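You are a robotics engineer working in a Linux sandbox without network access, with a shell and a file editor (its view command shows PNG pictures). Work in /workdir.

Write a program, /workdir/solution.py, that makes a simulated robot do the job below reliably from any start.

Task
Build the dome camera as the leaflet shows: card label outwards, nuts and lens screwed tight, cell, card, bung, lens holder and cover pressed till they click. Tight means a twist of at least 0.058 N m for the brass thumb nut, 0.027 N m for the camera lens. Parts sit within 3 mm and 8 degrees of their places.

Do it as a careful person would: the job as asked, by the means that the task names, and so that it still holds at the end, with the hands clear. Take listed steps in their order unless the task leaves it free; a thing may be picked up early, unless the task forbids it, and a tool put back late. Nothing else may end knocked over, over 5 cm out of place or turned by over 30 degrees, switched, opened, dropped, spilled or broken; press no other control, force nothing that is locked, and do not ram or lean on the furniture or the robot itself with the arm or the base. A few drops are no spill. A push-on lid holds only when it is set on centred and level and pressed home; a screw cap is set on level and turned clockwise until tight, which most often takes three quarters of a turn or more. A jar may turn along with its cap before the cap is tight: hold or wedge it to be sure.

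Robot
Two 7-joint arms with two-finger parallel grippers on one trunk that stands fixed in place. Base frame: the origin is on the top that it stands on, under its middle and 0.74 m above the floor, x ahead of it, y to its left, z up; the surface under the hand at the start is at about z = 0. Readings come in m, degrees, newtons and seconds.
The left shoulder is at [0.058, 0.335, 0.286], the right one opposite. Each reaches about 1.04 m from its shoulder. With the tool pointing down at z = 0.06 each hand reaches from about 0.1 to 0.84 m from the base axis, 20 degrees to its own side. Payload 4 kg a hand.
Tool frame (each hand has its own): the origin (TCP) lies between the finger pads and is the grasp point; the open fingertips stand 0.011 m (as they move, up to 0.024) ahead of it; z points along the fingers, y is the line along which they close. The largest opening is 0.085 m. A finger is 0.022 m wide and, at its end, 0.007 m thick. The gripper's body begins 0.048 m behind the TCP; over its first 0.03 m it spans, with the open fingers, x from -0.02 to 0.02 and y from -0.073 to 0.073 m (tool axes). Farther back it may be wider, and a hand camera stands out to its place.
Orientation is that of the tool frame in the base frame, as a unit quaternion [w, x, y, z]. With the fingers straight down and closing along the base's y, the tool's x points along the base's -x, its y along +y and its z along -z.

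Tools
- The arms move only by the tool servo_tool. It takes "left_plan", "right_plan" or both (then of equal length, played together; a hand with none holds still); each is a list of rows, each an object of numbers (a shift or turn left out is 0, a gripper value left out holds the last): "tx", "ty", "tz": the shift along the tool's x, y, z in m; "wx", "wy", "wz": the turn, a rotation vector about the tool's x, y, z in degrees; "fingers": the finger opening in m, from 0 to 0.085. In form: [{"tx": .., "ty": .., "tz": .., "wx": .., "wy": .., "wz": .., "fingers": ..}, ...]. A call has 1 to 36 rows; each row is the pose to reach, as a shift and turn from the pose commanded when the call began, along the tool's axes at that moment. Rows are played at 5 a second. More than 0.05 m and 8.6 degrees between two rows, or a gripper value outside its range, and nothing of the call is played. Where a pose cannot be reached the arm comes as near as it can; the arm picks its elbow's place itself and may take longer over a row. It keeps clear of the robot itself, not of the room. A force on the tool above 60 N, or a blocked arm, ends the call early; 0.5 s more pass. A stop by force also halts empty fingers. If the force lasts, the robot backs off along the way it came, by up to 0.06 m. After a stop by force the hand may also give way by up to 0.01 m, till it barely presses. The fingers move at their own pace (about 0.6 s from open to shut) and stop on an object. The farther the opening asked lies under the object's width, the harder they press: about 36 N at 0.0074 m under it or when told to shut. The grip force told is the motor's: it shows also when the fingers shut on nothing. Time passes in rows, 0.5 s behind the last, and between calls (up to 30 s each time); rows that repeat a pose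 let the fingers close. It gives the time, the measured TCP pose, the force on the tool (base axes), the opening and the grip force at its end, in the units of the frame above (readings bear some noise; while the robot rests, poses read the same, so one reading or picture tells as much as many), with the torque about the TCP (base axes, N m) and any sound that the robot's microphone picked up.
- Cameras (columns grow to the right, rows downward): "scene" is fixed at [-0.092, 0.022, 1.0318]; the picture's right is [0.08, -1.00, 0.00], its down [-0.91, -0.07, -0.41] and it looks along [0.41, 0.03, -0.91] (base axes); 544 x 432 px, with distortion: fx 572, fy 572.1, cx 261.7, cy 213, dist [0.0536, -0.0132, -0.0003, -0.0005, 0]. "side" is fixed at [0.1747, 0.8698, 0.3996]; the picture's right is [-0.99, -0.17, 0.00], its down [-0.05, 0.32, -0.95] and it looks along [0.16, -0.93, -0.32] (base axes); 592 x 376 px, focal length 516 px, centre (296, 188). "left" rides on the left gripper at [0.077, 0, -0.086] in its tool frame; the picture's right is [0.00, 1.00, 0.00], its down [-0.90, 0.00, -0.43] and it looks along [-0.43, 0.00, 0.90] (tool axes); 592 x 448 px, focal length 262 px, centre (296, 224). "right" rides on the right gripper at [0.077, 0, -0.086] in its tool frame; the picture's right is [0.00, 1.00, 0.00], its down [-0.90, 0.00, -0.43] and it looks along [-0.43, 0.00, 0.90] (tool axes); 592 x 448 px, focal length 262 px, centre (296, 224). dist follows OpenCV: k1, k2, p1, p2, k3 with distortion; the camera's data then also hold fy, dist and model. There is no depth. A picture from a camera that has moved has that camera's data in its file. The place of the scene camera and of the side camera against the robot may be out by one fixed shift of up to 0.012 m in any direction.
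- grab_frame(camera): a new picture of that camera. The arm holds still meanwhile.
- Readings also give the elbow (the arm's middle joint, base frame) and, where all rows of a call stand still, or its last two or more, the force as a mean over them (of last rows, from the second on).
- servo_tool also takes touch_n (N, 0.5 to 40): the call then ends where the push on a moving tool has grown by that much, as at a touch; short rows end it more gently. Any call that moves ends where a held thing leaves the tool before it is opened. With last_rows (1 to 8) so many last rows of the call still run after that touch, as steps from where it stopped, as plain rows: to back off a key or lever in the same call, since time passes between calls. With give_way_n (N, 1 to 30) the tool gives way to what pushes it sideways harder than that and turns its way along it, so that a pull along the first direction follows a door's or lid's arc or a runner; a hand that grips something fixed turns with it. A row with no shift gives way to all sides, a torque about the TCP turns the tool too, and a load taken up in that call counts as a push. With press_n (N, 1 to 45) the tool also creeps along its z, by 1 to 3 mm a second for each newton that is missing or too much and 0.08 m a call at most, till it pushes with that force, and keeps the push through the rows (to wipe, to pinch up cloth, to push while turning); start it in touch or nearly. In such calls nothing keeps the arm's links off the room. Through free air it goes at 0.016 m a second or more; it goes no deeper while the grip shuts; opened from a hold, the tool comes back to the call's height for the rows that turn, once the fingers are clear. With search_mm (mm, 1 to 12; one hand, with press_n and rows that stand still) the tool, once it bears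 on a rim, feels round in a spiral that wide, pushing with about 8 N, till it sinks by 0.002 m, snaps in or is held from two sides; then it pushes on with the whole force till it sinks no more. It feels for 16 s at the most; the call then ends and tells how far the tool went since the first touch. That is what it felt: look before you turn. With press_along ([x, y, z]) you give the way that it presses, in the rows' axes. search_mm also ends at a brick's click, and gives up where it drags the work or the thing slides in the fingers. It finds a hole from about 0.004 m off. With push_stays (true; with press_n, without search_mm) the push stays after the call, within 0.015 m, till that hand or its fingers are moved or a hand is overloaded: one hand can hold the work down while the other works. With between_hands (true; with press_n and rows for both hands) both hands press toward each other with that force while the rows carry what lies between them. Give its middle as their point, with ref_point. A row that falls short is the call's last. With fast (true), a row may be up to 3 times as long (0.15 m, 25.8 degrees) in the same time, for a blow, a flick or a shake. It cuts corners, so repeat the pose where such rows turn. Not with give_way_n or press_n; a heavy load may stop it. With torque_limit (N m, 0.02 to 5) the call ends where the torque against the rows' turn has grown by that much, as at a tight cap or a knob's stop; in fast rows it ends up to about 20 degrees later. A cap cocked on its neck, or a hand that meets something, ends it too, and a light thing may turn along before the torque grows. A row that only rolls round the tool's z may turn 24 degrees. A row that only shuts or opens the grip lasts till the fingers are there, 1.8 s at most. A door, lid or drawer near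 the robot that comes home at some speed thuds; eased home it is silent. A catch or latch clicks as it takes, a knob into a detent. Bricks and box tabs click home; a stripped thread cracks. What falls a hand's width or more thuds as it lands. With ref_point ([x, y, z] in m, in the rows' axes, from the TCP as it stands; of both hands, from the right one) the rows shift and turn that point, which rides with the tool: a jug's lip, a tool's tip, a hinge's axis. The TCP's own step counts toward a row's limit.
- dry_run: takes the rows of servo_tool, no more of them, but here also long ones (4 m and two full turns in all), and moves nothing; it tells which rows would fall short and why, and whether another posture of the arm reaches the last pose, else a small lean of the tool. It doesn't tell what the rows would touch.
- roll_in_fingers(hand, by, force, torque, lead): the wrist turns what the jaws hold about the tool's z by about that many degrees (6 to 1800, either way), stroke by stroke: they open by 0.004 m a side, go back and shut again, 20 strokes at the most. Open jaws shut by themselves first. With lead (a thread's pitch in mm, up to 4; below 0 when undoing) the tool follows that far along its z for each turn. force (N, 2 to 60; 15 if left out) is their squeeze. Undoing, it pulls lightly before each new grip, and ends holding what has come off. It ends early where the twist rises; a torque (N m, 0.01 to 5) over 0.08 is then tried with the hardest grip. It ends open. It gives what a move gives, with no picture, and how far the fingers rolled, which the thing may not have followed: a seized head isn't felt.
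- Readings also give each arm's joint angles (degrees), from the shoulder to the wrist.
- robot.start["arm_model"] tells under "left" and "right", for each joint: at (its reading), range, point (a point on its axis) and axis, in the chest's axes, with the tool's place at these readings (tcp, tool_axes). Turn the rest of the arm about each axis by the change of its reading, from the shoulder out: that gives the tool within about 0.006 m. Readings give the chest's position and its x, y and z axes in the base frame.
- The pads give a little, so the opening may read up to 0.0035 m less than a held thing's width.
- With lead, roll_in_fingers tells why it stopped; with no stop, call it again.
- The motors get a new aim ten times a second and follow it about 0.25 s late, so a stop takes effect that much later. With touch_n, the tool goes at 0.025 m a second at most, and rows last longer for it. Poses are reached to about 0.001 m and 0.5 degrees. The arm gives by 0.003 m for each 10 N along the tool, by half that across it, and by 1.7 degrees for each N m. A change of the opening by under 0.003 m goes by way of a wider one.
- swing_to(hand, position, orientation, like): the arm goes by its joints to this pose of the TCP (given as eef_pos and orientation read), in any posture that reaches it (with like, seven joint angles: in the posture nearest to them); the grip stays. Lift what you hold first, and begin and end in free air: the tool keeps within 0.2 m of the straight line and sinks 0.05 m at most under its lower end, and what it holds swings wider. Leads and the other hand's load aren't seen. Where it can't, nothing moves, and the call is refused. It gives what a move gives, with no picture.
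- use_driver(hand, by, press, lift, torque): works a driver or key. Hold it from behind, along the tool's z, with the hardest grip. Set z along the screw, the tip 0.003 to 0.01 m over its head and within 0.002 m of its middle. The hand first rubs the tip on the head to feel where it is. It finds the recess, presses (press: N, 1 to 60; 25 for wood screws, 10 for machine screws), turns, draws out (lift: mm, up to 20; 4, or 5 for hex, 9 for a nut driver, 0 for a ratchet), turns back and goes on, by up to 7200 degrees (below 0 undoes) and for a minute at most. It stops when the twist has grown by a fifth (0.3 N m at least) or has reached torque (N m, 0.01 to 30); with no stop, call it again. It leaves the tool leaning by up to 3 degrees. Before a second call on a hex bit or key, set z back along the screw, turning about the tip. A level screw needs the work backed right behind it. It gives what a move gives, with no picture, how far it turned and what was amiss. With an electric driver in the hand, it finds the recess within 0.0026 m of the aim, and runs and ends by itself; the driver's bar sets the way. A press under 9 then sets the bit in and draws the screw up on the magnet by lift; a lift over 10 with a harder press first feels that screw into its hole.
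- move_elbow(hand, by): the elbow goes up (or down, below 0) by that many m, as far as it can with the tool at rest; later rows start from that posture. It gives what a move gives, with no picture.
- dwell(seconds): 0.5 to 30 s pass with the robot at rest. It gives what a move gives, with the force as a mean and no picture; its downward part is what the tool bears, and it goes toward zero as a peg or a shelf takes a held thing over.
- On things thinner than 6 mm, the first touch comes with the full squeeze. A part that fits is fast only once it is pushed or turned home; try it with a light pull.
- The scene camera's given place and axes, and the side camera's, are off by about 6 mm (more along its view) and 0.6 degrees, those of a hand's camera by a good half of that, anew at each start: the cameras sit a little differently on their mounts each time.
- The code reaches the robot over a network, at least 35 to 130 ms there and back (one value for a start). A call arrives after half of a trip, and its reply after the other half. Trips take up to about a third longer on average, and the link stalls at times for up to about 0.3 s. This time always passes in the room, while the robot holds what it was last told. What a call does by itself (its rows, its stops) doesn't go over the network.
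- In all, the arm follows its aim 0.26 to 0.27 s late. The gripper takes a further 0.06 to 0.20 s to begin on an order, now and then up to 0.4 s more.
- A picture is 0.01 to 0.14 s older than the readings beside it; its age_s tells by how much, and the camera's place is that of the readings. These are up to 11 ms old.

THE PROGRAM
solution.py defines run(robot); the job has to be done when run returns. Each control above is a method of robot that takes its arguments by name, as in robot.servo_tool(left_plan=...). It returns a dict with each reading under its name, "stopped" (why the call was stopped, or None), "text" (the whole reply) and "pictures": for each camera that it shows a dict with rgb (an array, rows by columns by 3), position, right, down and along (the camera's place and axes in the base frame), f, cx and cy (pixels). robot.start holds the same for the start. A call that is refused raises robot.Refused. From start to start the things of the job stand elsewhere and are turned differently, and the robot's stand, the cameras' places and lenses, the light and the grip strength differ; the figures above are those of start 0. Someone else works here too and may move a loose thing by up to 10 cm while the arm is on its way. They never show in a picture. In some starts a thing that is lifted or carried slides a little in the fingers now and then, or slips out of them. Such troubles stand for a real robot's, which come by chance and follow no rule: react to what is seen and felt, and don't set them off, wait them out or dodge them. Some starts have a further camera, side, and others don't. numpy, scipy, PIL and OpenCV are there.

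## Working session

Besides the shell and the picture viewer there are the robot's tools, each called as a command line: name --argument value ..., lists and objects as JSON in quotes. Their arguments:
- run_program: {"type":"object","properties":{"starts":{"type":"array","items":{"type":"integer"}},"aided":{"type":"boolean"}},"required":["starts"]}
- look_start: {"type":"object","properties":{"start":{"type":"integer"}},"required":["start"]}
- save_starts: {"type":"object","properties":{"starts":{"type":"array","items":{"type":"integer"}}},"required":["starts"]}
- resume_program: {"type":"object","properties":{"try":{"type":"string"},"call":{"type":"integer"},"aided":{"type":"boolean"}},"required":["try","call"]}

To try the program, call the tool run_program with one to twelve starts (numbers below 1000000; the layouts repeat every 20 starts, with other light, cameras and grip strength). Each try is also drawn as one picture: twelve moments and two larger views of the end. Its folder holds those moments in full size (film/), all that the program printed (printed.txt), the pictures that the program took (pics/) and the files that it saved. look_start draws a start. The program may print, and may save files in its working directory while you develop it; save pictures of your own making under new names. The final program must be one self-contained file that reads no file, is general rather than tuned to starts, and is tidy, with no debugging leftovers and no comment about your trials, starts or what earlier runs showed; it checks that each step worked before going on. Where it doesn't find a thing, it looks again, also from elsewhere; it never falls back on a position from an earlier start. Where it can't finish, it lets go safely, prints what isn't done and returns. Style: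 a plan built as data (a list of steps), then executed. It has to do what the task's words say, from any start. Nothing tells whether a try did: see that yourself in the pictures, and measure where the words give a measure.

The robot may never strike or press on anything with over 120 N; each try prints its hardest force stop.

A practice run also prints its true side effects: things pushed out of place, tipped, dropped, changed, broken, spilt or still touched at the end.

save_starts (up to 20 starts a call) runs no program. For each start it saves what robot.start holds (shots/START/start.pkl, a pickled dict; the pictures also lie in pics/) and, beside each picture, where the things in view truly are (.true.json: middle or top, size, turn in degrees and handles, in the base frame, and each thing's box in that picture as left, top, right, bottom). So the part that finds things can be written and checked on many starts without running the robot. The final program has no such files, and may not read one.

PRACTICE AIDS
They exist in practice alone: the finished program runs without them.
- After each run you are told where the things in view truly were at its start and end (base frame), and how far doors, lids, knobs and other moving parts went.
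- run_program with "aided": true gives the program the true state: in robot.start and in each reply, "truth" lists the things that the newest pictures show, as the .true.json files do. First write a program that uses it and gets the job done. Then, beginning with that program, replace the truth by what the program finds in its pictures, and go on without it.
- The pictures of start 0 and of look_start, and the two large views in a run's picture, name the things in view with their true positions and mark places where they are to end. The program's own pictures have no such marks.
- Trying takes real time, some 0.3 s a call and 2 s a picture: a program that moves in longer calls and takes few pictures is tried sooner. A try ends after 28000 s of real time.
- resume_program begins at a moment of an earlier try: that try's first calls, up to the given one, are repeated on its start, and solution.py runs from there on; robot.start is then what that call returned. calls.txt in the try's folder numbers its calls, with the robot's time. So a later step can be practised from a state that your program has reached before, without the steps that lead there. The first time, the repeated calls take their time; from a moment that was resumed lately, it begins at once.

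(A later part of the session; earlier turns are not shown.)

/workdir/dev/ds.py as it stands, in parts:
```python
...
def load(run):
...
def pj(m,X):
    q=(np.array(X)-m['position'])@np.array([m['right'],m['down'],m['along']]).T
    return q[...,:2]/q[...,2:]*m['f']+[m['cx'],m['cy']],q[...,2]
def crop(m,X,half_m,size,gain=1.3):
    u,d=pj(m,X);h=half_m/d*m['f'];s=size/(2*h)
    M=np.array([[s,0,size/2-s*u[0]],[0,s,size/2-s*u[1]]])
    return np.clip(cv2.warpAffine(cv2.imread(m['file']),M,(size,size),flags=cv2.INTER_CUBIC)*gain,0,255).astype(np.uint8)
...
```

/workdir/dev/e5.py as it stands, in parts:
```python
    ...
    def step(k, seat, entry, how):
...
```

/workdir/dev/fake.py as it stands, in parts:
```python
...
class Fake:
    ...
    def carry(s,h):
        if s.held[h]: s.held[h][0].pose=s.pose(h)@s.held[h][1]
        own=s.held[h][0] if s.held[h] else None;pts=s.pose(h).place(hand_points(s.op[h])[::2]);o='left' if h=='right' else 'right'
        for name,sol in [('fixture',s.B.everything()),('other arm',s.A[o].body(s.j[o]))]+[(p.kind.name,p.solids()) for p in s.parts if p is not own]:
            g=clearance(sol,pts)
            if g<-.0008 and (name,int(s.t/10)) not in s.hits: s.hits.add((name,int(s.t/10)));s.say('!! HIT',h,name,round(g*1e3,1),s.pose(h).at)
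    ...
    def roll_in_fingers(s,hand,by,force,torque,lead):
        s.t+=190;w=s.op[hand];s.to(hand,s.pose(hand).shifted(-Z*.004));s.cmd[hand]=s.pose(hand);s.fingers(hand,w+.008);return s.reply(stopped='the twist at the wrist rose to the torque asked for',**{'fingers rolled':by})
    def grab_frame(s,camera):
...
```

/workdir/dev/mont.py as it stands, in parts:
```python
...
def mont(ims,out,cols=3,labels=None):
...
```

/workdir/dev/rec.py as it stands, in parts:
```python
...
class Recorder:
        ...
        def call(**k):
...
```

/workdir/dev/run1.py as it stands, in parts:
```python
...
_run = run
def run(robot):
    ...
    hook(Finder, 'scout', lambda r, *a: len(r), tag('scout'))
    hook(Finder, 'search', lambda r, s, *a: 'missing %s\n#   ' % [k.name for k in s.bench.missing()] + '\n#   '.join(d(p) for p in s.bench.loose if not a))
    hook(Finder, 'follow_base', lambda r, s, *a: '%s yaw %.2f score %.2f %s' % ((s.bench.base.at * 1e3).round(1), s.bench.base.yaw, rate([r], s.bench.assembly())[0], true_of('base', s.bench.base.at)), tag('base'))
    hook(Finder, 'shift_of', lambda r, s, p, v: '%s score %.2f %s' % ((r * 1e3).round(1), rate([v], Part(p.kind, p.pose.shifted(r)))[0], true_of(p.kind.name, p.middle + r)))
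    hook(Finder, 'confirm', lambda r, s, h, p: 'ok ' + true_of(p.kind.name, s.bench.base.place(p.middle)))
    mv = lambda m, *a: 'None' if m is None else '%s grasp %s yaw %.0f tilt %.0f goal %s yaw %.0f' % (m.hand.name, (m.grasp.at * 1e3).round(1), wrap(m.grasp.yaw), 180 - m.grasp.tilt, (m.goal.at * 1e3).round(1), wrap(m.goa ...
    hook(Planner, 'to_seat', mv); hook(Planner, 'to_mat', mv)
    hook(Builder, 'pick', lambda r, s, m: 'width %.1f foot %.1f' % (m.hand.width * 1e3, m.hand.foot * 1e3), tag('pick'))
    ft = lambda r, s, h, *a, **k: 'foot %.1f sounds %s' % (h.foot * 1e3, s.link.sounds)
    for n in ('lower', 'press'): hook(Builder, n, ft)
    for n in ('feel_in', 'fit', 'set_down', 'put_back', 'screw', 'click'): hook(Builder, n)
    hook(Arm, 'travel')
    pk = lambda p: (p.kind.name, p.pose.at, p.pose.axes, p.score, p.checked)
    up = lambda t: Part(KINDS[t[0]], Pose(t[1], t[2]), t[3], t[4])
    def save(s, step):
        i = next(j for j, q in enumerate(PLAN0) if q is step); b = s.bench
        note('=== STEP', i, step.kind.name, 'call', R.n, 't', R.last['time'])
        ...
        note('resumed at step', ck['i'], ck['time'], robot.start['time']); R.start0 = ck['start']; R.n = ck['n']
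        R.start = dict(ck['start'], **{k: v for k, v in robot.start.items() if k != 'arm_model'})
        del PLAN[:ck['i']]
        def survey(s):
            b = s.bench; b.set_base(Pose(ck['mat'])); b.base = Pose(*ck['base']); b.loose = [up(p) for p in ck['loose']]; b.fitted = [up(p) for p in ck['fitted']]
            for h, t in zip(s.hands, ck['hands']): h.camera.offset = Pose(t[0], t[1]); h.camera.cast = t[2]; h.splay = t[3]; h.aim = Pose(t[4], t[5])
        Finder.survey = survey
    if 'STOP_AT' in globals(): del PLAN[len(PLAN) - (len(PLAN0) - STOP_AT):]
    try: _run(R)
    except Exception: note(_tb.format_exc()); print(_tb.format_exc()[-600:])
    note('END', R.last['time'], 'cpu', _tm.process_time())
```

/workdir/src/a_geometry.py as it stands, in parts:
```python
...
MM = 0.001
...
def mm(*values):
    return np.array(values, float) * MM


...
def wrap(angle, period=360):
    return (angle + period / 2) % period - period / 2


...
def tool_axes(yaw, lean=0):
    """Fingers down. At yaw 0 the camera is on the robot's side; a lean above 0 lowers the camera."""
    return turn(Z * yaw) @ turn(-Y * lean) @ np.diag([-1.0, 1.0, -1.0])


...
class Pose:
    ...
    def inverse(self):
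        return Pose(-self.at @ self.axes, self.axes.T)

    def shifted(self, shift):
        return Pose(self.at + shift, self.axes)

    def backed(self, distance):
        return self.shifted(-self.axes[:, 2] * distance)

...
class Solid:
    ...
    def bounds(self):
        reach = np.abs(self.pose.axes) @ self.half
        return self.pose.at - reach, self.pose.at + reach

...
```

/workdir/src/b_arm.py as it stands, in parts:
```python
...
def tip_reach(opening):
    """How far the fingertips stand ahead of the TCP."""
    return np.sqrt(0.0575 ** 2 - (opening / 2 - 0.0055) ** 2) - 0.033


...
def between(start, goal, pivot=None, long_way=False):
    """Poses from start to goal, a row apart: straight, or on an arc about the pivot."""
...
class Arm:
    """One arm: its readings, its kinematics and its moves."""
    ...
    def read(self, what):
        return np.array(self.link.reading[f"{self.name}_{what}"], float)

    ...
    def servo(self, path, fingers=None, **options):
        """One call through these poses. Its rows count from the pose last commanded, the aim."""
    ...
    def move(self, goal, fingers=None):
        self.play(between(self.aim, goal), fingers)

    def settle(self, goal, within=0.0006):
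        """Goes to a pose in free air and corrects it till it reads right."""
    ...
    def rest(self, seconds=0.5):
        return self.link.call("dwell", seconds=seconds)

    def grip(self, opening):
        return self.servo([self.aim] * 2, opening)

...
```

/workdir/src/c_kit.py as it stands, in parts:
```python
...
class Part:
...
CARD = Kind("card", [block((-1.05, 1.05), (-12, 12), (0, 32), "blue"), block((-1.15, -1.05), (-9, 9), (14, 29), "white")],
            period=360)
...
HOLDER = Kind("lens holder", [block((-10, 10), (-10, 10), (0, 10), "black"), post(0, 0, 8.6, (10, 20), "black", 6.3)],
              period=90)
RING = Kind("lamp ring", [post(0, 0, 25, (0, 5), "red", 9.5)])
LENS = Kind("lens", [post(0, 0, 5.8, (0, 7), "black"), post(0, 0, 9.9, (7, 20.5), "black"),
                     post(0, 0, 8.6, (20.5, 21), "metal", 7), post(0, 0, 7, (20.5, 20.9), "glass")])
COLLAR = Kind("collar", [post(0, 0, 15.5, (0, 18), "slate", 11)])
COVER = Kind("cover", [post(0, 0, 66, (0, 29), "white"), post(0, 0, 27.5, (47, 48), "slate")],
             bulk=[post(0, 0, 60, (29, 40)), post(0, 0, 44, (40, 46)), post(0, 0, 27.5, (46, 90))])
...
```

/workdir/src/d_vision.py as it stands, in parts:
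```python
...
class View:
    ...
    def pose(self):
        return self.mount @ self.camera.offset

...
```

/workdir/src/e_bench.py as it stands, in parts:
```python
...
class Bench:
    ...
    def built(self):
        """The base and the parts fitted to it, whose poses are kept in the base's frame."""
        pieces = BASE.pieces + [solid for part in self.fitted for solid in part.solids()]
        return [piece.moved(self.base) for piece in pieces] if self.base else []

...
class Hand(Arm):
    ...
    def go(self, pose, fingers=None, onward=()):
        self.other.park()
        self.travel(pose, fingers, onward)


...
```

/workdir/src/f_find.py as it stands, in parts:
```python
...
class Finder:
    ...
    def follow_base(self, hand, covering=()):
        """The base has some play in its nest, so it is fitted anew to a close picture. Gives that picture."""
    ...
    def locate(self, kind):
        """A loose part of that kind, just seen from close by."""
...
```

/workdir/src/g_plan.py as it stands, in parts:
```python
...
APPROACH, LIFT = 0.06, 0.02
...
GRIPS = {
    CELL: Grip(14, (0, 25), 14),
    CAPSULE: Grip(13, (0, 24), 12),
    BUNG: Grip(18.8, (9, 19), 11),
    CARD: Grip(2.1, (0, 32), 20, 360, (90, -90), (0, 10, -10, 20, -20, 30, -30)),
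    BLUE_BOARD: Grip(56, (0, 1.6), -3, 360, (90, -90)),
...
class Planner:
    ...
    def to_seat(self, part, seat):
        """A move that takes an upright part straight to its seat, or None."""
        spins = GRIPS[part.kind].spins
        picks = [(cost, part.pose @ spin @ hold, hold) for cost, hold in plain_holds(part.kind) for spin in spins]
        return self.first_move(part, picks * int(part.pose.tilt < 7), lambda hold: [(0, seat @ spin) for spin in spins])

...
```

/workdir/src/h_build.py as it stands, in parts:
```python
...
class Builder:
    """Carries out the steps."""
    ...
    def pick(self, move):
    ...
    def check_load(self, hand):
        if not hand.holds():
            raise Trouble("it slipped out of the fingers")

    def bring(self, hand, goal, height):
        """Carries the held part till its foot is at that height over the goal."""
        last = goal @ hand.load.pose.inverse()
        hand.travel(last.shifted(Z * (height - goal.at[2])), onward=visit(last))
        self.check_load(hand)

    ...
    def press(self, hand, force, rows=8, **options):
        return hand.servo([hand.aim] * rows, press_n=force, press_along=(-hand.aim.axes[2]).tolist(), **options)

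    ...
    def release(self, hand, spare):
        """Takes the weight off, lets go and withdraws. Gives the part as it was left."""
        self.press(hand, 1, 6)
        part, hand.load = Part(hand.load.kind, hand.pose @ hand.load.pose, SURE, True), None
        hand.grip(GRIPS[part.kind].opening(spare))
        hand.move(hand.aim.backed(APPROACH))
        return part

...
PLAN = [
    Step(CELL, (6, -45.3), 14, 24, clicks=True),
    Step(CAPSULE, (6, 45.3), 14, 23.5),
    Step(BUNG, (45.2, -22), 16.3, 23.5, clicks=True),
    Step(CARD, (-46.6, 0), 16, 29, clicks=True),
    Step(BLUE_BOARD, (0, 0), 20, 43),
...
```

```bash
cd /workdir; cat > dev/see.py <<'EOF'
# see.py RUN out half size cols  x,y,z(mm) [first last] : crops of all pictures showing that point
from ds import *
run,out,half,size,cols=sys.argv[1],sys.argv[2],float(sys.argv[3])/1e3,int(sys.argv[4]),int(sys.argv[5]);X=np.array(eval(sys.argv[6]))/1e3
a,b=(int(sys.argv[7]),int(sys.argv[8])) if len(sys.argv)>7 else (0,99999)
s,ms=load('/workdir/runs/'+run);ims=[];lab=[]
c=[(pj(m,X),m) for m in ms if a<=m['call']<=b]
c=[(float(d),m) for (u,d),m in c if 0.03<d<.35 and 20<u[0]<570 and 20<u[1]<400]
if len(c)>cols*3: c=sorted(sorted(c,key=lambda t:t[0])[:cols*3],key=lambda t:t[1]['call'])
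mont([crop(m,X,half,size,1.5) for d,m in c],out,cols,['%d d%.0f'%(m['call'],d*1e3) for d,m in c]);print(len(c))
EOF
cd dev; python see.py 011_start9 /tmp/a.png 30 200 6 295,99,9 309 9999; python see.py 011_start1 /tmp/b.png 45 300 4 269,-19,50 552 665
```

```text
3
10
```

View /tmp/a.png

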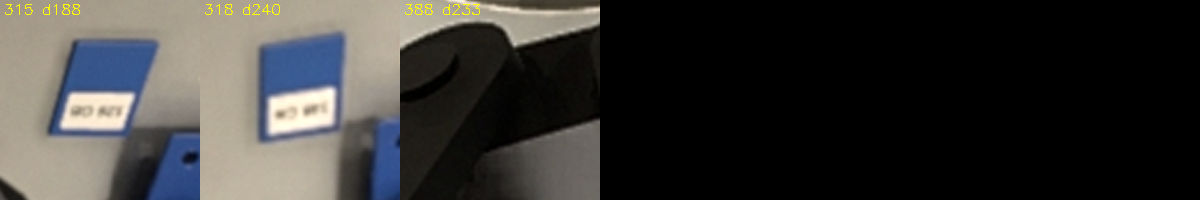

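View /tmp/b.png

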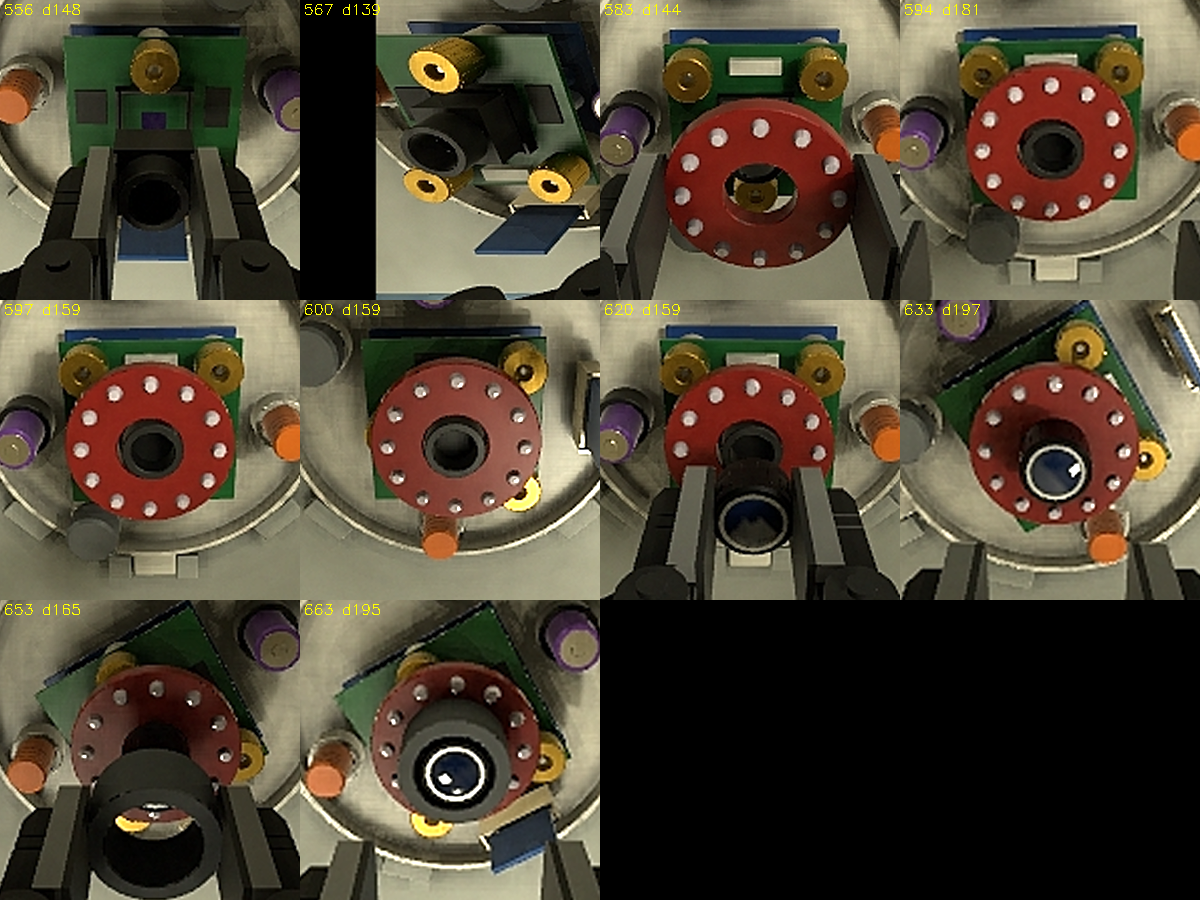

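```bash
cd /workdir; python - <<'EOF'
s=open('dev/run1.py').read()
s=s.replace("ft = lambda r, s, h, *a, **k: 'foot %.1f sounds %s' % (h.foot * 1e3, s.link.sounds)","ft = lambda r, s, h, *a, **k: 'foot %.1f sounds %s' % (h.foot * 1e3 if h.load else -1, s.link.sounds)")
s=s.replace("    try: _run(R)\n","    if 'experiment' in globals(): experiment(R, PLAN)\n    try: _run(R)\n")
open('dev/run1.py','w').write(s)
EOF
cat > dev/e7.py <<'EOF'

def experiment(R, plan):
    note = R.note
    GRIPS[COVER].width = 55.5
    if plan[0].kind is CARD:
        del plan[1:]
        def do(s, step):
            part = s.finder.locate(CARD); move = s.planner.to_seat(part, step.seat); hand = move.hand
            if R.start['time'] > 500:
                g = Arm.grip; Arm.grip = lambda a, o: g(a, max(o, 0.0008))
            s.pick(move)
            top = hand.aim
            for i in range(8):
                for goal in (top.shifted(mm(20, -150, -10)), top, top.shifted(mm(0, 0, -50)), top):
                    hand.move(goal); s.check_load(hand)
            s.fit(move, step)
        Builder.do = do
        return
    def ramp(s, hand, forces):
        for f in forces: s.press(hand, f, 6)
    def roll(s, hand, by, torque, lead):
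        r = s.link.call('roll_in_fingers', hand=hand.name, by=by, force=20, torque=torque, lead=lead); hand.aim = hand.pose; return r
    def fit(s, move, step):
        hand, bench = move.hand, s.bench; k = step.kind
        s.bring(hand, bench.base @ move.goal, max(solid.bounds[1][2] for solid in bench.built()) + 0.012)
        s.finder.follow_base(hand); s.link.sounds.clear()
        last = bench.base @ move.goal @ hand.load.pose.inverse()
        hand.settle(last.shifted(Z * (step.mouth + 3 - step.height) * MM), 0.0004)
        if k is HOLDER: ramp(s, hand, (1, 1, 2, 3, 4, 6, 9, 14, 20, 1))
        if k is RING: ramp(s, hand, (1, 1, 2, 4, 8, 1))
        if k is COLLAR: ramp(s, hand, (1, 1, 1, 2, 4, 8, 1))
        if k is LENS:
            ramp(s, hand, (1, 1, 2, 4, 8, 12, 2))
            centre = hand.pose.at
            for i in range(4):
                if roll(s, hand, 900, 0.04, 0.5)['stopped']: break
            hand.grip(0); ramp(s, hand, (2, 4, 8, 12, 1)); hand.grip(0.028)
            for t in (0.04, 0.06, 0.08, 0.1, 0.14):
                roll(s, hand, 120, t, 0.5)
            hand.grip(0); ramp(s, hand, (2, 4, 8, 12, 1))
        s.release(hand, 4)
        s.finder.follow_base(hand); bench.fitted.append(Part(k, move.goal))
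        if k is HOLDER:
            nut = bench.base @ Pose(mm(-20, 20, 35.2)); g = nut @ Pose(Z * 0.0053, tool_axes(45 + 180 * (abs(wrap(hand.aim.yaw - 45)) > 90))).backed(tip_reach(0.0138))
            hand.move(g.backed(0.05), 0.02); hand.settle(g.backed(0.02)); hand.servo(between(hand.aim, g), touch_n=4)
            for t in (0.075, 0.1, 0.15, 0.2, 0.3, 0.45):
                if 'crack' in str(roll(s, hand, 90, t, 0.8).get('heard')): break
            hand.move(hand.aim.backed(APPROACH)); s.finder.follow_base(hand)
    Builder.fit = fit
    del plan[4:]
EOF
./build dev/rec.py dev/run1.py dev/e7.py
```

```text
1777 solution.py
```

resume_program --try "011_start1" --call 532 --aided true

```text
start 1: the program ran to its end; ended at 1795 s after 182 calls; force stops 0; side effects: none; picture: runs/012_start1/film.png
truly, at the start (base frame, m): drying capsule middle [0.241, 0.327, 0.02], turned 134.0 degrees; blue circuit board middle [0.285, 0.145, 0.023], turned -90.0 degrees; green sensor board middle [0.285, 0.245, 0.02], turned -90.0 degrees; board spacer middle [0.102, 0.202, 0.006], turned 152.0 degrees; board spacer middle [0.395, -0.054, 0.014], turned 18.0 degrees; board spacer middle [0.178, -0.049, 0.014], turned -150.0 degrees; night lamp ring middle [0.28, -0.155, 0.02], turned -90.0 degrees; lens collar middle [0.394, -0.151, 0.017], turned 130.0 degrees; clock cell middle [0.184, 0.348, 0.021], turned 165.0 degrees; memory card middle [0.205, 0.23, 0.024], turned -90.0 degrees; cable hole bung middle [0.374, 0.183, 0.018], turned -28.0 degrees; brass thumb nut middle [0.1, -0.106, 0.005], turned 109.0 degrees; brass thumb nut middle [0.276, -0.341, 0.013], turned -121.0 degrees; brass thumb nut middle [0.129, 0.068, 0.005], turned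 -82.0 degrees; lens holder middle [0.119, -0.148, 0.01], turned -119.0 degrees; camera lens middle [0.412, -0.237, 0.019], turned -166.0 degrees
truly, at the end (base frame, m): drying capsule middle [0.277, 0.026, 0.026], turned 134.0 degrees; blue circuit board middle [0.27, -0.019, 0.025], turned -91.0 degrees; green sensor board middle [0.27, -0.019, 0.036], turned -91.0 degrees; board spacer middle [0.291, -0.019, 0.028], turned 92.0 degrees; board spacer middle [0.25, 0.001, 0.028], turned 18.0 degrees; board spacer middle [0.25, -0.038, 0.028], turned -165.0 degrees; night lamp ring middle [0.271, -0.019, 0.05], turned -92.0 degrees; lens collar middle [0.27, -0.019, 0.062], turned 130.0 degrees; clock cell middle [0.275, -0.064, 0.028], turned 165.0 degrees; memory card middle [0.224, -0.019, 0.032], turned -91.0 degrees; cable hole bung middle [0.315, -0.042, 0.026], turned -30.0 degrees; brass thumb nut middle [0.291, -0.019, 0.04], turned 114.0 degrees; brass thumb nut middle [0.25, -0.039, 0.04], turned -111.0 degrees; brass thumb nut middle [0.25, 0.001, 0.04], turned -92.0 degrees; lens holder middle [0.27, -0.019, 0.045], turned -92.0 degrees; camera lens middle [0.27, -0.019, 0.059], turned -168.0 degrees
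The dome camera is built.
```

resume_program --try "011_start9" --call 290 --aided true

```text
start 9: the program ran to its end; ended at 551 s after 20 calls; force stops 0; side effects: none; picture: runs/013_start9/film.png
truly, at the start (base frame, m): drying capsule middle [0.488, 0.229, 0.02], turned 142.0 degrees; blue circuit board middle [0.335, 0.145, 0.023], turned -90.0 degrees; green sensor board middle [0.335, 0.245, 0.02], turned -90.0 degrees; board spacer middle [0.433, 0.004, 0.014], turned 0.0 degrees; board spacer middle [0.492, 0.097, 0.014], turned 144.0 degrees; board spacer middle [0.478, 0.142, 0.014], turned 79.0 degrees; night lamp ring middle [0.33, -0.155, 0.02], turned -90.0 degrees; lens collar middle [0.522, -0.295, 0.009], turned -97.0 degrees; clock cell middle [0.104, 0.249, 0.013], turned -55.0 degrees; memory card middle [0.255, 0.23, 0.024], turned -90.0 degrees; cable hole bung middle [0.335, 0.313, 0.018], turned -102.0 degrees; brass thumb nut middle [0.221, -0.361, 0.013], turned -68.0 degrees; brass thumb nut middle [0.539, -0.342, 0.005], turned 133.0 degrees; brass thumb nut middle [0.504, -0.135, 0.013], turned 3.0 degrees; lens holder middle [0.127, 0.042, 0.01], turned -131.0 degrees; camera lens middle [0.28, -0.392, 0.019], turned -178.0 degrees
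truly, at the end (base frame, m): drying capsule middle [0.324, 0.025, 0.026], turned 143.0 degrees; blue circuit board middle [0.334, 0.145, 0.022], turned -90.0 degrees; green sensor board middle [0.333, 0.245, 0.02], turned -90.0 degrees; board spacer middle [0.432, 0.005, 0.014], turned 0.0 degrees; board spacer middle [0.491, 0.098, 0.014], turned 144.0 degrees; board spacer middle [0.477, 0.143, 0.014], turned 79.0 degrees; night lamp ring middle [0.329, -0.155, 0.02], turned -90.0 degrees; lens collar middle [0.522, -0.295, 0.009], turned -97.0 degrees; clock cell middle [0.324, -0.064, 0.028], turned -38.0 degrees; memory card middle [0.288, 0.098, 0.009], turned -90.0 degrees; cable hole bung middle [0.363, -0.041, 0.026], turned -102.0 degrees; brass thumb nut middle [0.221, -0.361, 0.013], turned -68.0 degrees; brass thumb nut middle [0.539, -0.342, 0.005], turned 133.0 degrees; brass thumb nut middle [0.503, -0.134, 0.013], turned 3.0 degrees; lens holder middle [0.127, 0.042, 0.01], turned -131.0 degrees; camera lens middle [0.28, -0.392, 0.019], turned -178.0 degrees
Stopped, because it slipped out of the fingers. Not fitted: card.
```

resume_program --try "011_start4" --call 209 --aided true

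```text
start 4: the program ran to its end; ended at 460 s after 64 calls; force stops 0; side effects: none; picture: runs/014_start4/film.png
truly, at the start (base frame, m): drying capsule middle [0.152, 0.02, 0.012], turned 48.0 degrees; blue circuit board middle [0.335, 0.095, 0.023], turned -90.0 degrees; green sensor board middle [0.335, 0.195, 0.02], turned -90.0 degrees; board spacer middle [0.475, 0.033, 0.014], turned 172.0 degrees; board spacer middle [0.457, 0.064, 0.014], turned 164.0 degrees; board spacer middle [0.057, 0.216, 0.006], turned 97.0 degrees; night lamp ring middle [0.33, -0.205, 0.02], turned -90.0 degrees; lens collar middle [0.415, -0.205, 0.017], turned -90.0 degrees; clock cell middle [0.218, 0.278, 0.022], turned 127.0 degrees; memory card middle [0.255, 0.18, 0.024], turned -90.0 degrees; cable hole bung middle [0.107, 0.065, 0.01], turned -152.0 degrees; brass thumb nut middle [0.13, -0.226, 0.005], turned -118.0 degrees; brass thumb nut middle [0.502, -0.062, 0.013], turned 64.0 degrees; brass thumb nut middle [0.166, -0.253, 0.005], turned 146.0 degrees; lens holder middle [0.456, -0.233, 0.018], turned 13.0 degrees; camera lens middle [0.441, -0.119, 0.019], turned 82.0 degrees
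truly, at the end (base frame, m): drying capsule middle [0.326, -0.025, 0.026], turned 48.0 degrees; blue circuit board middle [0.333, 0.096, 0.022], turned -90.0 degrees; green sensor board middle [0.333, 0.196, 0.02], turned -90.0 degrees; board spacer middle [0.474, 0.034, 0.014], turned 172.0 degrees; board spacer middle [0.455, 0.065, 0.014], turned 164.0 degrees; board spacer middle [0.057, 0.216, 0.006], turned 97.0 degrees; night lamp ring middle [0.329, -0.204, 0.02], turned -90.0 degrees; lens collar middle [0.414, -0.204, 0.017], turned -90.0 degrees; clock cell middle [0.326, -0.115, 0.028], turned 127.0 degrees; memory card middle [0.274, -0.07, 0.032], turned -90.0 degrees; cable hole bung middle [0.365, -0.091, 0.026], turned -151.0 degrees; brass thumb nut middle [0.13, -0.226, 0.005], turned -118.0 degrees; brass thumb nut middle [0.501, -0.061, 0.013], turned 64.0 degrees; brass thumb nut middle [0.166, -0.253, 0.005], turned 146.0 degrees; lens holder middle [0.455, -0.232, 0.018], turned 13.0 degrees; camera lens middle [0.44, -0.118, 0.019], turned 82.0 degrees
The dome camera is built.
```

```bash
cd /workdir; ls -la --time-style=full-iso runs/01[234]_*/log.txt | cut -c30-; ./lg 012_start1 "STEP 12" 400 210 "PIC|dwell|# travel|^[0-9]+ t[0-9]+ (servo|swing) . [0-9]+ p .*g [0-9]+ $|^# (ident|to_seat|shift|press)" | sed -E "s/, 'press_along': \[[^]]*\]//; s/'force': 20, //; s/yaw [-0-9.]+ //; s/the twist at the wrist rose to the torque asked for/TIGHT/; s/ fingers rolled:.*//; s/ heard: .*//; s/servo //"; ./lg 013_start9 "pick width" 5 200
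```

```text
4 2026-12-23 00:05:41.132282248 +0000 runs/012_start1/log.txt
8 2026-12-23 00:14:04.856259626 +0000 runs/013_start9/log.txt
4 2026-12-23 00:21:38.672239246 +0000 runs/014_start4/log.txt
# === STEP 12 lens holder call 532 t 1376.1
545 t1392 l 1 {'touch_n': 4} p [ 118. -148.5 30.1] tilt 0.1 F [-0.1, 0.2, -0.2] Tz -0.01 op 31.4 g 0 
548 t1396 l 1 {'touch_n': 12} p [ 117.8 -148.3 50.2] tilt 0.1 F [-0.9, 0.1, 0.7] Tz -0.02 op 19.6 g 37 
# pick width 19.6 foot 80.0 cpu 0.1
# follow_base [269.3 -18.9 0. ] score 0.45 cpu 1.1
557 t1406 l 6 {'press_n': 1} p [269.3 -18.7 70. ] tilt 0.3 F [1.0, 0.4, -0.5] Tz 0.0 op 19.6 g 37 
558 t1408 l 6 {'press_n': 1} p [269.7 -18.9 67.7] tilt 0.3 F [1.3, -0.6, -0.2] Tz -0.02 op 19.6 g 37 
559 t1409 l 6 {'press_n': 2} p [269.2 -19. 65. ] tilt 0.2 F [0.2, 0.4, 3.1] Tz 0.0 op 19.6 g 37 {'heard': 'snap'}
560 t1411 l 6 {'press_n': 3} p [269.2 -19. 65. ] tilt 0.2 F [0.8, 0.6, 2.6] Tz -0.02 op 19.6 g 37 
561 t1413 l 6 {'press_n': 4} p [269.2 -19. 65. ] tilt 0.2 F [0.3, -0.4, 2.8] Tz 0.0 op 19.6 g 37 
562 t1415 l 6 {'press_n': 6} p [269.2 -19. 65. ] tilt 0.2 F [-0.3, 1.6, 6.8] Tz 0.0 op 19.6 g 36 
563 t1417 l 6 {'press_n': 9} p [269.2 -19.1 65. ] tilt 0.2 F [0.5, 2.4, 10.0] Tz -0.06 op 19.6 g 37 
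564 t1418 l 6 {'press_n': 14} p [269.2 -19.2 65. ] tilt 0.2 F [-0.9, 3.0, 13.8] Tz 0.01 op 19.6 g 36 
565 t1420 l 6 {'press_n': 20} p [269.3 -19.2 65. ] tilt 0.2 F [-2.3, 5.0, 20.2] Tz -0.03 op 19.6 g 37 
566 t1422 l 6 {'press_n': 1} p [269.3 -19.2 65. ] tilt 0.2 F [-0.4, -0.7, 2.8] Tz -0.03 op 19.6 g 37 
567 t1424 l 6 {'press_n': 1} p [269.3 -19.2 65. ] tilt 0.2 F [-0.1, 0.8, 1.8] Tz -0.03 op 19.6 g 37 
# follow_base [269.9 -18.7 0. ] score 0.41 cpu 1.1
575 t1433 l 1 {'touch_n': 4} p [249.9 1.5 73.2] tilt 0.2 F [-0.3, 1.4, 1.7] Tz 0.05 op 19.6 g 0 S1: touch  S1: touch
576 t1435 roll_ l 0 {'by': 90, 'torque': 0.075, 'lead': 0.8} p [249.9 1.5 73.2] tilt 0.2 F [-0.4, 0.2, 0.5] Tz -0.01 op 0.0 g 30 the jaws are shut, and hold nothing {'fingers rolled': 0.
577 t1437 roll_ l 0 {'by': 90, 'torque': 0.1, 'lead': 0.8} p [249.9 1.5 73.2] tilt 0.2 F [-0.2, 0.2, -0.8] Tz -0.01 op 0.0 g 29 the jaws are shut, and hold nothing {'fingers rolled': 0.0
578 t1439 roll_ l 0 {'by': 90, 'torque': 0.15, 'lead': 0.8} p [249.9 1.5 73.2] tilt 0.2 F [0.2, 0.5, 0.8] Tz 0.0 op 0.0 g 30 the jaws are shut, and hold nothing {'fingers rolled': 0.0, '
579 t1442 roll_ l 0 {'by': 90, 'torque': 0.2, 'lead': 0.8} p [249.9 1.5 73.2] tilt 0.2 F [0.0, -0.3, -0.4] Tz -0.01 op 0.0 g 30 the jaws are shut, and hold nothing {'fingers rolled': 0.0
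580 t1444 roll_ l 0 {'by': 90, 'torque': 0.3, 'lead': 0.8} p [249.9 1.5 73.2] tilt 0.2 F [-1.0, 0.0, 0.4] Tz 0.0 op 0.0 g 30 the jaws are shut, and hold nothing {'fingers rolled': 0.0, '
581 t1446 roll_ l 0 {'by': 90, 'torque': 0.45, 'lead': 0.8} p [249.9 1.5 73.2] tilt 0.2 F [1.1, -0.2, 0.6] Tz 0.01 op 0.0 g 30 the jaws are shut, and hold nothing {'fingers rolled': 0.0,
# follow_base [269.9 -18.8 0. ] score 0.35 cpu 1.1
# === STEP 13 lamp ring call 584 t 1447.7
596 t1464 l 1 {'touch_n': 4} p [ 278.2 -155.4 37.8] tilt 0.2 F [0.2, -0.2, 0.1] Tz 0.0 op 62.5 g 0 
600 t1469 l 1 {'touch_n': 12} p [ 279.3 -154.5 57.3] tilt 0.2 F [0.0, -0.9, 0.6] Tz 0.03 op 50.3 g 36 
# pick width 50.3 foot 96.4 cpu 0.1
# follow_base [269.7 -18.8 0. ] score 0.24 cpu 1.2
609 t1479 l 6 {'press_n': 1} p [269.9 -18.9 75.9] tilt 0.1 F [-0.5, 0.6, 0.6] Tz -0.01 op 50.3 g 36 
610 t1481 l 6 {'press_n': 1} p [270.3 -19.1 73.7] tilt 0.1 F [-0.3, -0.7, 0.1] Tz 0.02 op 50.3 g 36 
611 t1483 l 6 {'press_n': 2} p [270.2 -19.2 68. ] tilt 0.1 F [0.3, -0.8, 0.1] Tz 0.04 op 50.3 g 37 
612 t1484 l 6 {'press_n': 4} p [270.3 -19.5 67.8] tilt 0.1 F [0.4, 0.0, 2.2] Tz 0.01 op 50.3 g 36 
613 t1486 l 6 {'press_n': 8} p [270.3 -19.5 67.8] tilt 0.1 F [-1.4, 1.9, 7.8] Tz 0.0 op 50.3 g 37 
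614 t1488 l 6 {'press_n': 1} p [270.4 -18.9 67.8] tilt 0.1 F [-0.6, 0.3, -0.6] Tz -0.01 op 50.3 g 36 
615 t1490 l 6 {'press_n': 1} p [270.4 -18.9 67.8] tilt 0.1 F [-0.5, 1.4, 2.7] Tz 0.04 op 50.3 g 37 
# follow_base [269.7 -18.8 0. ] score 0.27 cpu 1.1
# === STEP 14 lens call 619 t 1493.4
631 t1510 l 1 {'touch_n': 4} p [ 411.9 -234.4 42. ] tilt 0.2 F [-0.4, 0.3, 1.1] Tz 0.03 op 32.6 g 0 
636 t1516 l 1 {'touch_n': 12} p [ 410.9 -235.1 62.6] tilt 0.3 F [0.6, 0.5, -0.5] Tz 0.01 op 19.6 g 37 
# pick width 19.6 foot 87.8 cpu 0.2
# follow_base [269.9 -18.9 0. ] score 0.45 cpu 1.6
645 t1527 l 6 {'press_n': 1} p [270.6 -18.7 90.1] tilt 0.2 F [0.9, 0.3, -0.3] Tz 0.0 op 19.6 g 38 
646 t1529 l 6 {'press_n': 1} p [270.4 -18.7 88. ] tilt 0.2 F [0.1, 0.9, 0.1] Tz 0.03 op 19.6 g 37 
647 t1531 l 6 {'press_n': 2} p [270.4 -19.1 85. ] tilt 0.2 F [-0.2, 0.7, 5.2] Tz 0.0 op 19.6 g 37 {'heard': 'pop'}
648 t1532 l 6 {'press_n': 4} p [270.4 -19.2 85. ] tilt 0.2 F [-0.7, -0.2, 2.3] Tz -0.02 op 19.6 g 36 
649 t1534 l 6 {'press_n': 8} p [270.5 -19.3 84.9] tilt 0.0 F [-0.9, 2.1, 7.4] Tz 0.02 op 19.6 g 37 
650 t1536 l 6 {'press_n': 12} p [270.6 -19.5 84.8] tilt 0.1 F [-2.3, 3.2, 11.5] Tz -0.01 op 19.6 g 36 
651 t1538 l 6 {'press_n': 2} p [270.4 -19.2 85.1] tilt 0.2 F [1.1, 0.0, 0.6] Tz -0.01 op 19.6 g 37 
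652 t1599 roll_ l 0 {'by': 900, 'torque': 0.04, 'lead': 0.5} p [270.2 -18.5 85.3] tilt 0.7 F [0.1, -0.1, -0.5] Tz 0.0 op 29.8 g 0 {'fingers rolled': 900.0, 'strokes': 6}
653 t1651 roll_ l 0 {'by': 900, 'torque': 0.04, 'lead': 0.5} p [270.3 -18.7 85. ] tilt 1.3 F [-0.6, 0.4, -1.0] Tz 0.02 op 29.8 g 0 TIGHT {'fi
655 t1654 l 6 {'press_n': 2} p [270.3 -18.7 83.8] tilt 1.3 F [-0.6, -1.2, 0.4] Tz 0.0 op 20.1 g 37 
656 t1656 l 6 {'press_n': 4} p [270.4 -19. 83.6] tilt 1.3 F [-0.7, 0.6, 5.5] Tz 0.01 op 20.1 g 37 
657 t1658 l 6 {'press_n': 8} p [270.5 -19.2 83.6] tilt 1.3 F [-0.9, 1.4, 8.3] Tz 0.02 op 20.1 g 37 
658 t1659 l 6 {'press_n': 12} p [270.6 -19.1 83.4] tilt 1.4 F [-1.0, 1.3, 11.3] Tz 0.01 op 20.1 g 37 
659 t1661 l 6 {'press_n': 1} p [270.6 -19.1 83.8] tilt 1.3 F [-0.8, 0.9, -0.2] Tz 0.0 op 20.1 g 36 
661 t1674 roll_ l 0 {'by': 120, 'torque': 0.04, 'lead': 0.5} p [270.7 -19. 82.6] tilt 1.4 F [-0.5, 0.3, -0.7] Tz 0.0 op 30.3 g 0 TIGHT {'fing
662 t1685 roll_ l 0 {'by': 120, 'torque': 0.06, 'lead': 0.5} p [270.7 -19.1 82.5] tilt 1.4 F [0.0, 0.8, 0.0] Tz 0.02 op 29.6 g 0 TIGHT {'fing
663 t1696 roll_ l 0 {'by': 120, 'torque': 0.08, 'lead': 0.5} p [270.7 -19. 82.5] tilt 1.4 F [0.0, 0.1, 0.2] Tz -0.01 op 29.1 g 0 TIGHT {'fing
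664 t1708 roll_ l 0 {'by': 120, 'torque': 0.1, 'lead': 0.5} p [270.8 -19.3 82.6] tilt 1.6 F [-0.3, -0.5, -0.3] Tz 0.0 op 29.5 g 0 TIGHT {'fin
665 t1719 roll_ l 0 {'by': 120, 'torque': 0.14, 'lead': 0.5} p [270.9 -19.6 82.8] tilt 1.6 F [-0.9, 0.0, -0.1] Tz 0.03 op 29.5 g 0 TIGHT {'fi
667 t1722 l 6 {'press_n': 2} p [270.9 -19.7 82.7] tilt 1.6 F [-0.8, 0.2, 2.2] Tz 0.01 op 19.7 g 37 
668 t1724 l 6 {'press_n': 4} p [270.9 -19.7 82.6] tilt 1.6 F [-1.0, 1.0, 5.5] Tz 0.0 op 19.7 g 37 
669 t1726 l 6 {'press_n': 8} p [270.9 -19.7 82.5] tilt 1.7 F [-0.9, 0.7, 7.0] Tz -0.04 op 19.7 g 37 
670 t1728 l 6 {'press_n': 12} p [271. -20. 82.2] tilt 1.6 F [-0.5, 1.5, 11.9] Tz 0.03 op 19.7 g 37 
671 t1729 l 6 {'press_n': 1} p [270.9 -19.5 82.5] tilt 1.6 F [-1.5, -0.3, 3.5] Tz 0.03 op 19.7 g 36 
672 t1731 l 6 {'press_n': 1} p [270.9 -19.7 82.5] tilt 1.6 F [0.1, -0.7, 3.0] Tz -0.01 op 19.7 g 36 
# follow_base [269.8 -19. 0. ] score 0.37 cpu 1.6
# === STEP 15 collar call 676 t 1734.4
692 t1761 l 1 {'touch_n': 4} p [ 392.8 -149.6 38.1] tilt 0.1 F [0.1, 0.0, -0.3] Tz 0.02 op 43.0 g 0 
695 t1764 l 1 {'touch_n': 12} p [ 392.9 -149.3 58. ] tilt 0.1 F [-0.3, -0.1, -0.2] Tz 0.01 op 30.5 g 37 
# pick width 30.5 foot 87.9 cpu 0.2
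# follow_base [269.8 -19.2 0. ] score 0.41 cpu 1.9
702 t1774 l 6 {'press_n': 1} p [269.7 -19.3 100.2] tilt 0.1 F [-0.1, -0.2, 1.1] Tz 0.02 op 30.5 g 37 
703 t1776 l 6 {'press_n': 1} p [269.6 -18.9 97.8] tilt 0.1 F [1.1, 0.8, 0.0] Tz 0.04 op 30.5 g 37 
704 t1777 l 6 {'press_n': 1} p [269.3 -18.7 95.6] tilt 0.1 F [-0.3, -1.1, -0.3] Tz -0.01 op 30.5 g 37 
705 t1779 l 6 {'press_n': 2} p [269.4 -19.1 90.6] tilt 0.1 F [0.1, 0.8, -0.6] Tz 0.02 op 30.5 g 37 
706 t1781 l 6 {'press_n': 4} p [269.4 -19.4 83.6] tilt 0.1 F [-1.5, 1.2, 6.9] Tz -0.01 op 30.5 g 37 {'heard': 'snap'}
707 t1783 l 6 {'press_n': 8} p [269.5 -19.5 83.6] tilt 0.1 F [-0.7, 0.6, 6.6] Tz -0.05 op 30.5 g 37 
708 t1784 l 6 {'press_n': 1} p [269.8 -18.7 83.7] tilt 0.1 F [0.0, 0.6, 2.1] Tz 0.0 op 30.5 g 37 
709 t1786 l 6 {'press_n': 1} p [269.8 -18.7 83.7] tilt 0.1 F [-0.4, -0.2, 3.0] Tz -0.03 op 30.5 g 37 
# follow_base [269.7 -19. 0. ] score 0.47 cpu 1.9
# END 1795.3 cpu 18.84
# pick width 1.9 foot 86.9 cpu 0.2
309 t550 servo r 4 p [273.5 79.5 121.8] yaw -90.0 tilt 0.3 F [-0.2, -0.7, 0.2] Tz 0.02 op 0.0 g 33 
310 t551 servo r 19 p [273.2 79.2 121.3] yaw -90.0 tilt 0.2 F [0.2, 0.0, 0.7] Tz 0.01 op 0.0 g 33 S2: the held thing left the tool  S2: the held thing left the tool; the commanded pose is now the meas
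# TROUBLE in travel : the right arm did not get through: S2: the held thing left the tool
# END 550.7 cpu 1.57
```

```bash
cd /workdir
grep roll_ runs/012_start1/log.txt | tail -7 | sed -E "s/.*'torque': ([0-9.]+).*yaw ([-0-9.]+) .*rolled': ([0-9.]+).*/\1 yaw \2 rolled \3/"
python - <<'EOF'
s=open('/workdir/dev/e7.py').read()
a=s.index("        if k is HOLDER: ramp"); b=s.index("    Builder.fit = fit")
s=s[:a]+'''        if k is HOLDER: ramp(s, hand, (3, 8))
        if k is RING: ramp(s, hand, (3, 4))
        if k is COLLAR: ramp(s, hand, (2, 2, 2, 2, 4, 8, 1))
        if k is LENS:
            for i in range(12):
                if hand.foot > 0.0535: s.press(hand, 1, 2)
            hand.grip(0.026); hand.rest(2); s.finder.follow_base(hand)
            hand.move(hand.aim.shifted(Z * (0.0503 - hand.foot)))
            for by in (45, 180, 900, 900):
                if roll(s, hand, by, 0.06, 0.5)['stopped']: break
            hand.grip(0.03); hand.load = None; hand.move(hand.aim.backed(0.04), 0.038)
            hand.move(Pose(last.at * [1, 1, 0] + Z * 0.075, tool_axes(hand.aim.yaw)).backed(tip_reach(0.038)))
            hand.servo([hand.aim.shifted(-Z * 0.002 * i) for i in range(1, 14)], touch_n=3)
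            ramp(s, hand, (4, 8, 1)); hand.move(hand.aim.backed(APPROACH))
        else: s.release(hand, 4)
        s.finder.follow_base(hand); bench.fitted.append(Part(k, move.goal))
    do0 = Builder.do
    def do(s, step):
        if step.kind is HOLDER:
            hand, bench = s.hands[0], s.bench
            g = bench.base @ Pose(mm(21, 0, 35.2)) @ Pose(Z * 0.0053, tool_axes(0)).backed(tip_reach(0.0138))
            hand.go(g.backed(0.05), 0.022); hand.settle(g.backed(0.02)); hand.servo(between(hand.aim, g), touch_n=4)
            for t in (0.075, 0.1, 0.15, 0.2, 0.3):
                if 'crack' in str(roll(s, hand, 90, t, 0.8).get('heard')): break
            hand.move(hand.aim.backed(APPROACH)); s.finder.follow_base(hand)
        do0(s, step)
    Builder.do = do
'''+s[b:]
open('/workdir/dev/e7.py','w').write(s)
EOF
./build dev/rec.py dev/run1.py dev/e7.py
```

```text
0.04 yaw -91.1 rolled 900.0
0.04 yaw -32.6 rolled 501.0
0.04 yaw -39.4 rolled 2.0
0.06 yaw -44.4 rolled 2.0
0.08 yaw -51.3 rolled 2.0
0.1 yaw -58.9 rolled 2.0
0.14 yaw -68.6 rolled 2.0
1784 solution.py
```

resume_program --try "011_start1" --call 532 --aided true

```text
start 1: the program ran to its end; ended at 1636 s after 153 calls; force stops 0; side effects: none; picture: runs/015_start1/film.png
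truly, at the start (base frame, m): drying capsule middle [0.241, 0.327, 0.02], turned 134.0 degrees; blue circuit board middle [0.285, 0.145, 0.023], turned -90.0 degrees; green sensor board middle [0.285, 0.245, 0.02], turned -90.0 degrees; board spacer middle [0.102, 0.202, 0.006], turned 152.0 degrees; board spacer middle [0.395, -0.054, 0.014], turned 18.0 degrees; board spacer middle [0.178, -0.049, 0.014], turned -150.0 degrees; night lamp ring middle [0.28, -0.155, 0.02], turned -90.0 degrees; lens collar middle [0.394, -0.151, 0.017], turned 130.0 degrees; clock cell middle [0.184, 0.348, 0.021], turned 165.0 degrees; memory card middle [0.205, 0.23, 0.024], turned -90.0 degrees; cable hole bung middle [0.374, 0.183, 0.018], turned -28.0 degrees; brass thumb nut middle [0.1, -0.106, 0.005], turned 109.0 degrees; brass thumb nut middle [0.276, -0.341, 0.013], turned -121.0 degrees; brass thumb nut middle [0.129, 0.068, 0.005], turned -82.0 degrees; lens holder middle [0.119, -0.148, 0.01], turned -119.0 degrees; camera lens middle [0.412, -0.237, 0.019], turned -166.0 degrees
truly, at the end (base frame, m): drying capsule middle [0.276, 0.026, 0.026], turned 134.0 degrees; blue circuit board middle [0.269, -0.019, 0.025], turned -91.0 degrees; green sensor board middle [0.27, -0.019, 0.036], turned -91.0 degrees; board spacer middle [0.25, 0.002, 0.028], turned 18.0 degrees; night lamp ring middle [0.27, -0.019, 0.05], turned -90.0 degrees; lens collar middle [0.27, -0.02, 0.062], turned 130.0 degrees; clock cell middle [0.275, -0.064, 0.028], turned 165.0 degrees; memory card middle [0.224, -0.018, 0.032], turned -91.0 degrees; cable hole bung middle [0.314, -0.042, 0.026], turned -30.0 degrees; brass thumb nut middle [0.291, -0.019, 0.04], turned 81.0 degrees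; brass thumb nut middle [0.249, -0.039, 0.04], turned -111.0 degrees; brass thumb nut middle [0.25, 0.001, 0.04], turned -92.0 degrees; lens holder middle [0.27, -0.019, 0.045], turned -90.0 degrees; camera lens middle [0.27, -0.019, 0.061], turned -178.0 degrees; dome cover middle [0.445, -0.374, 0.05], turned -94.0 degrees
The dome camera is built.
```

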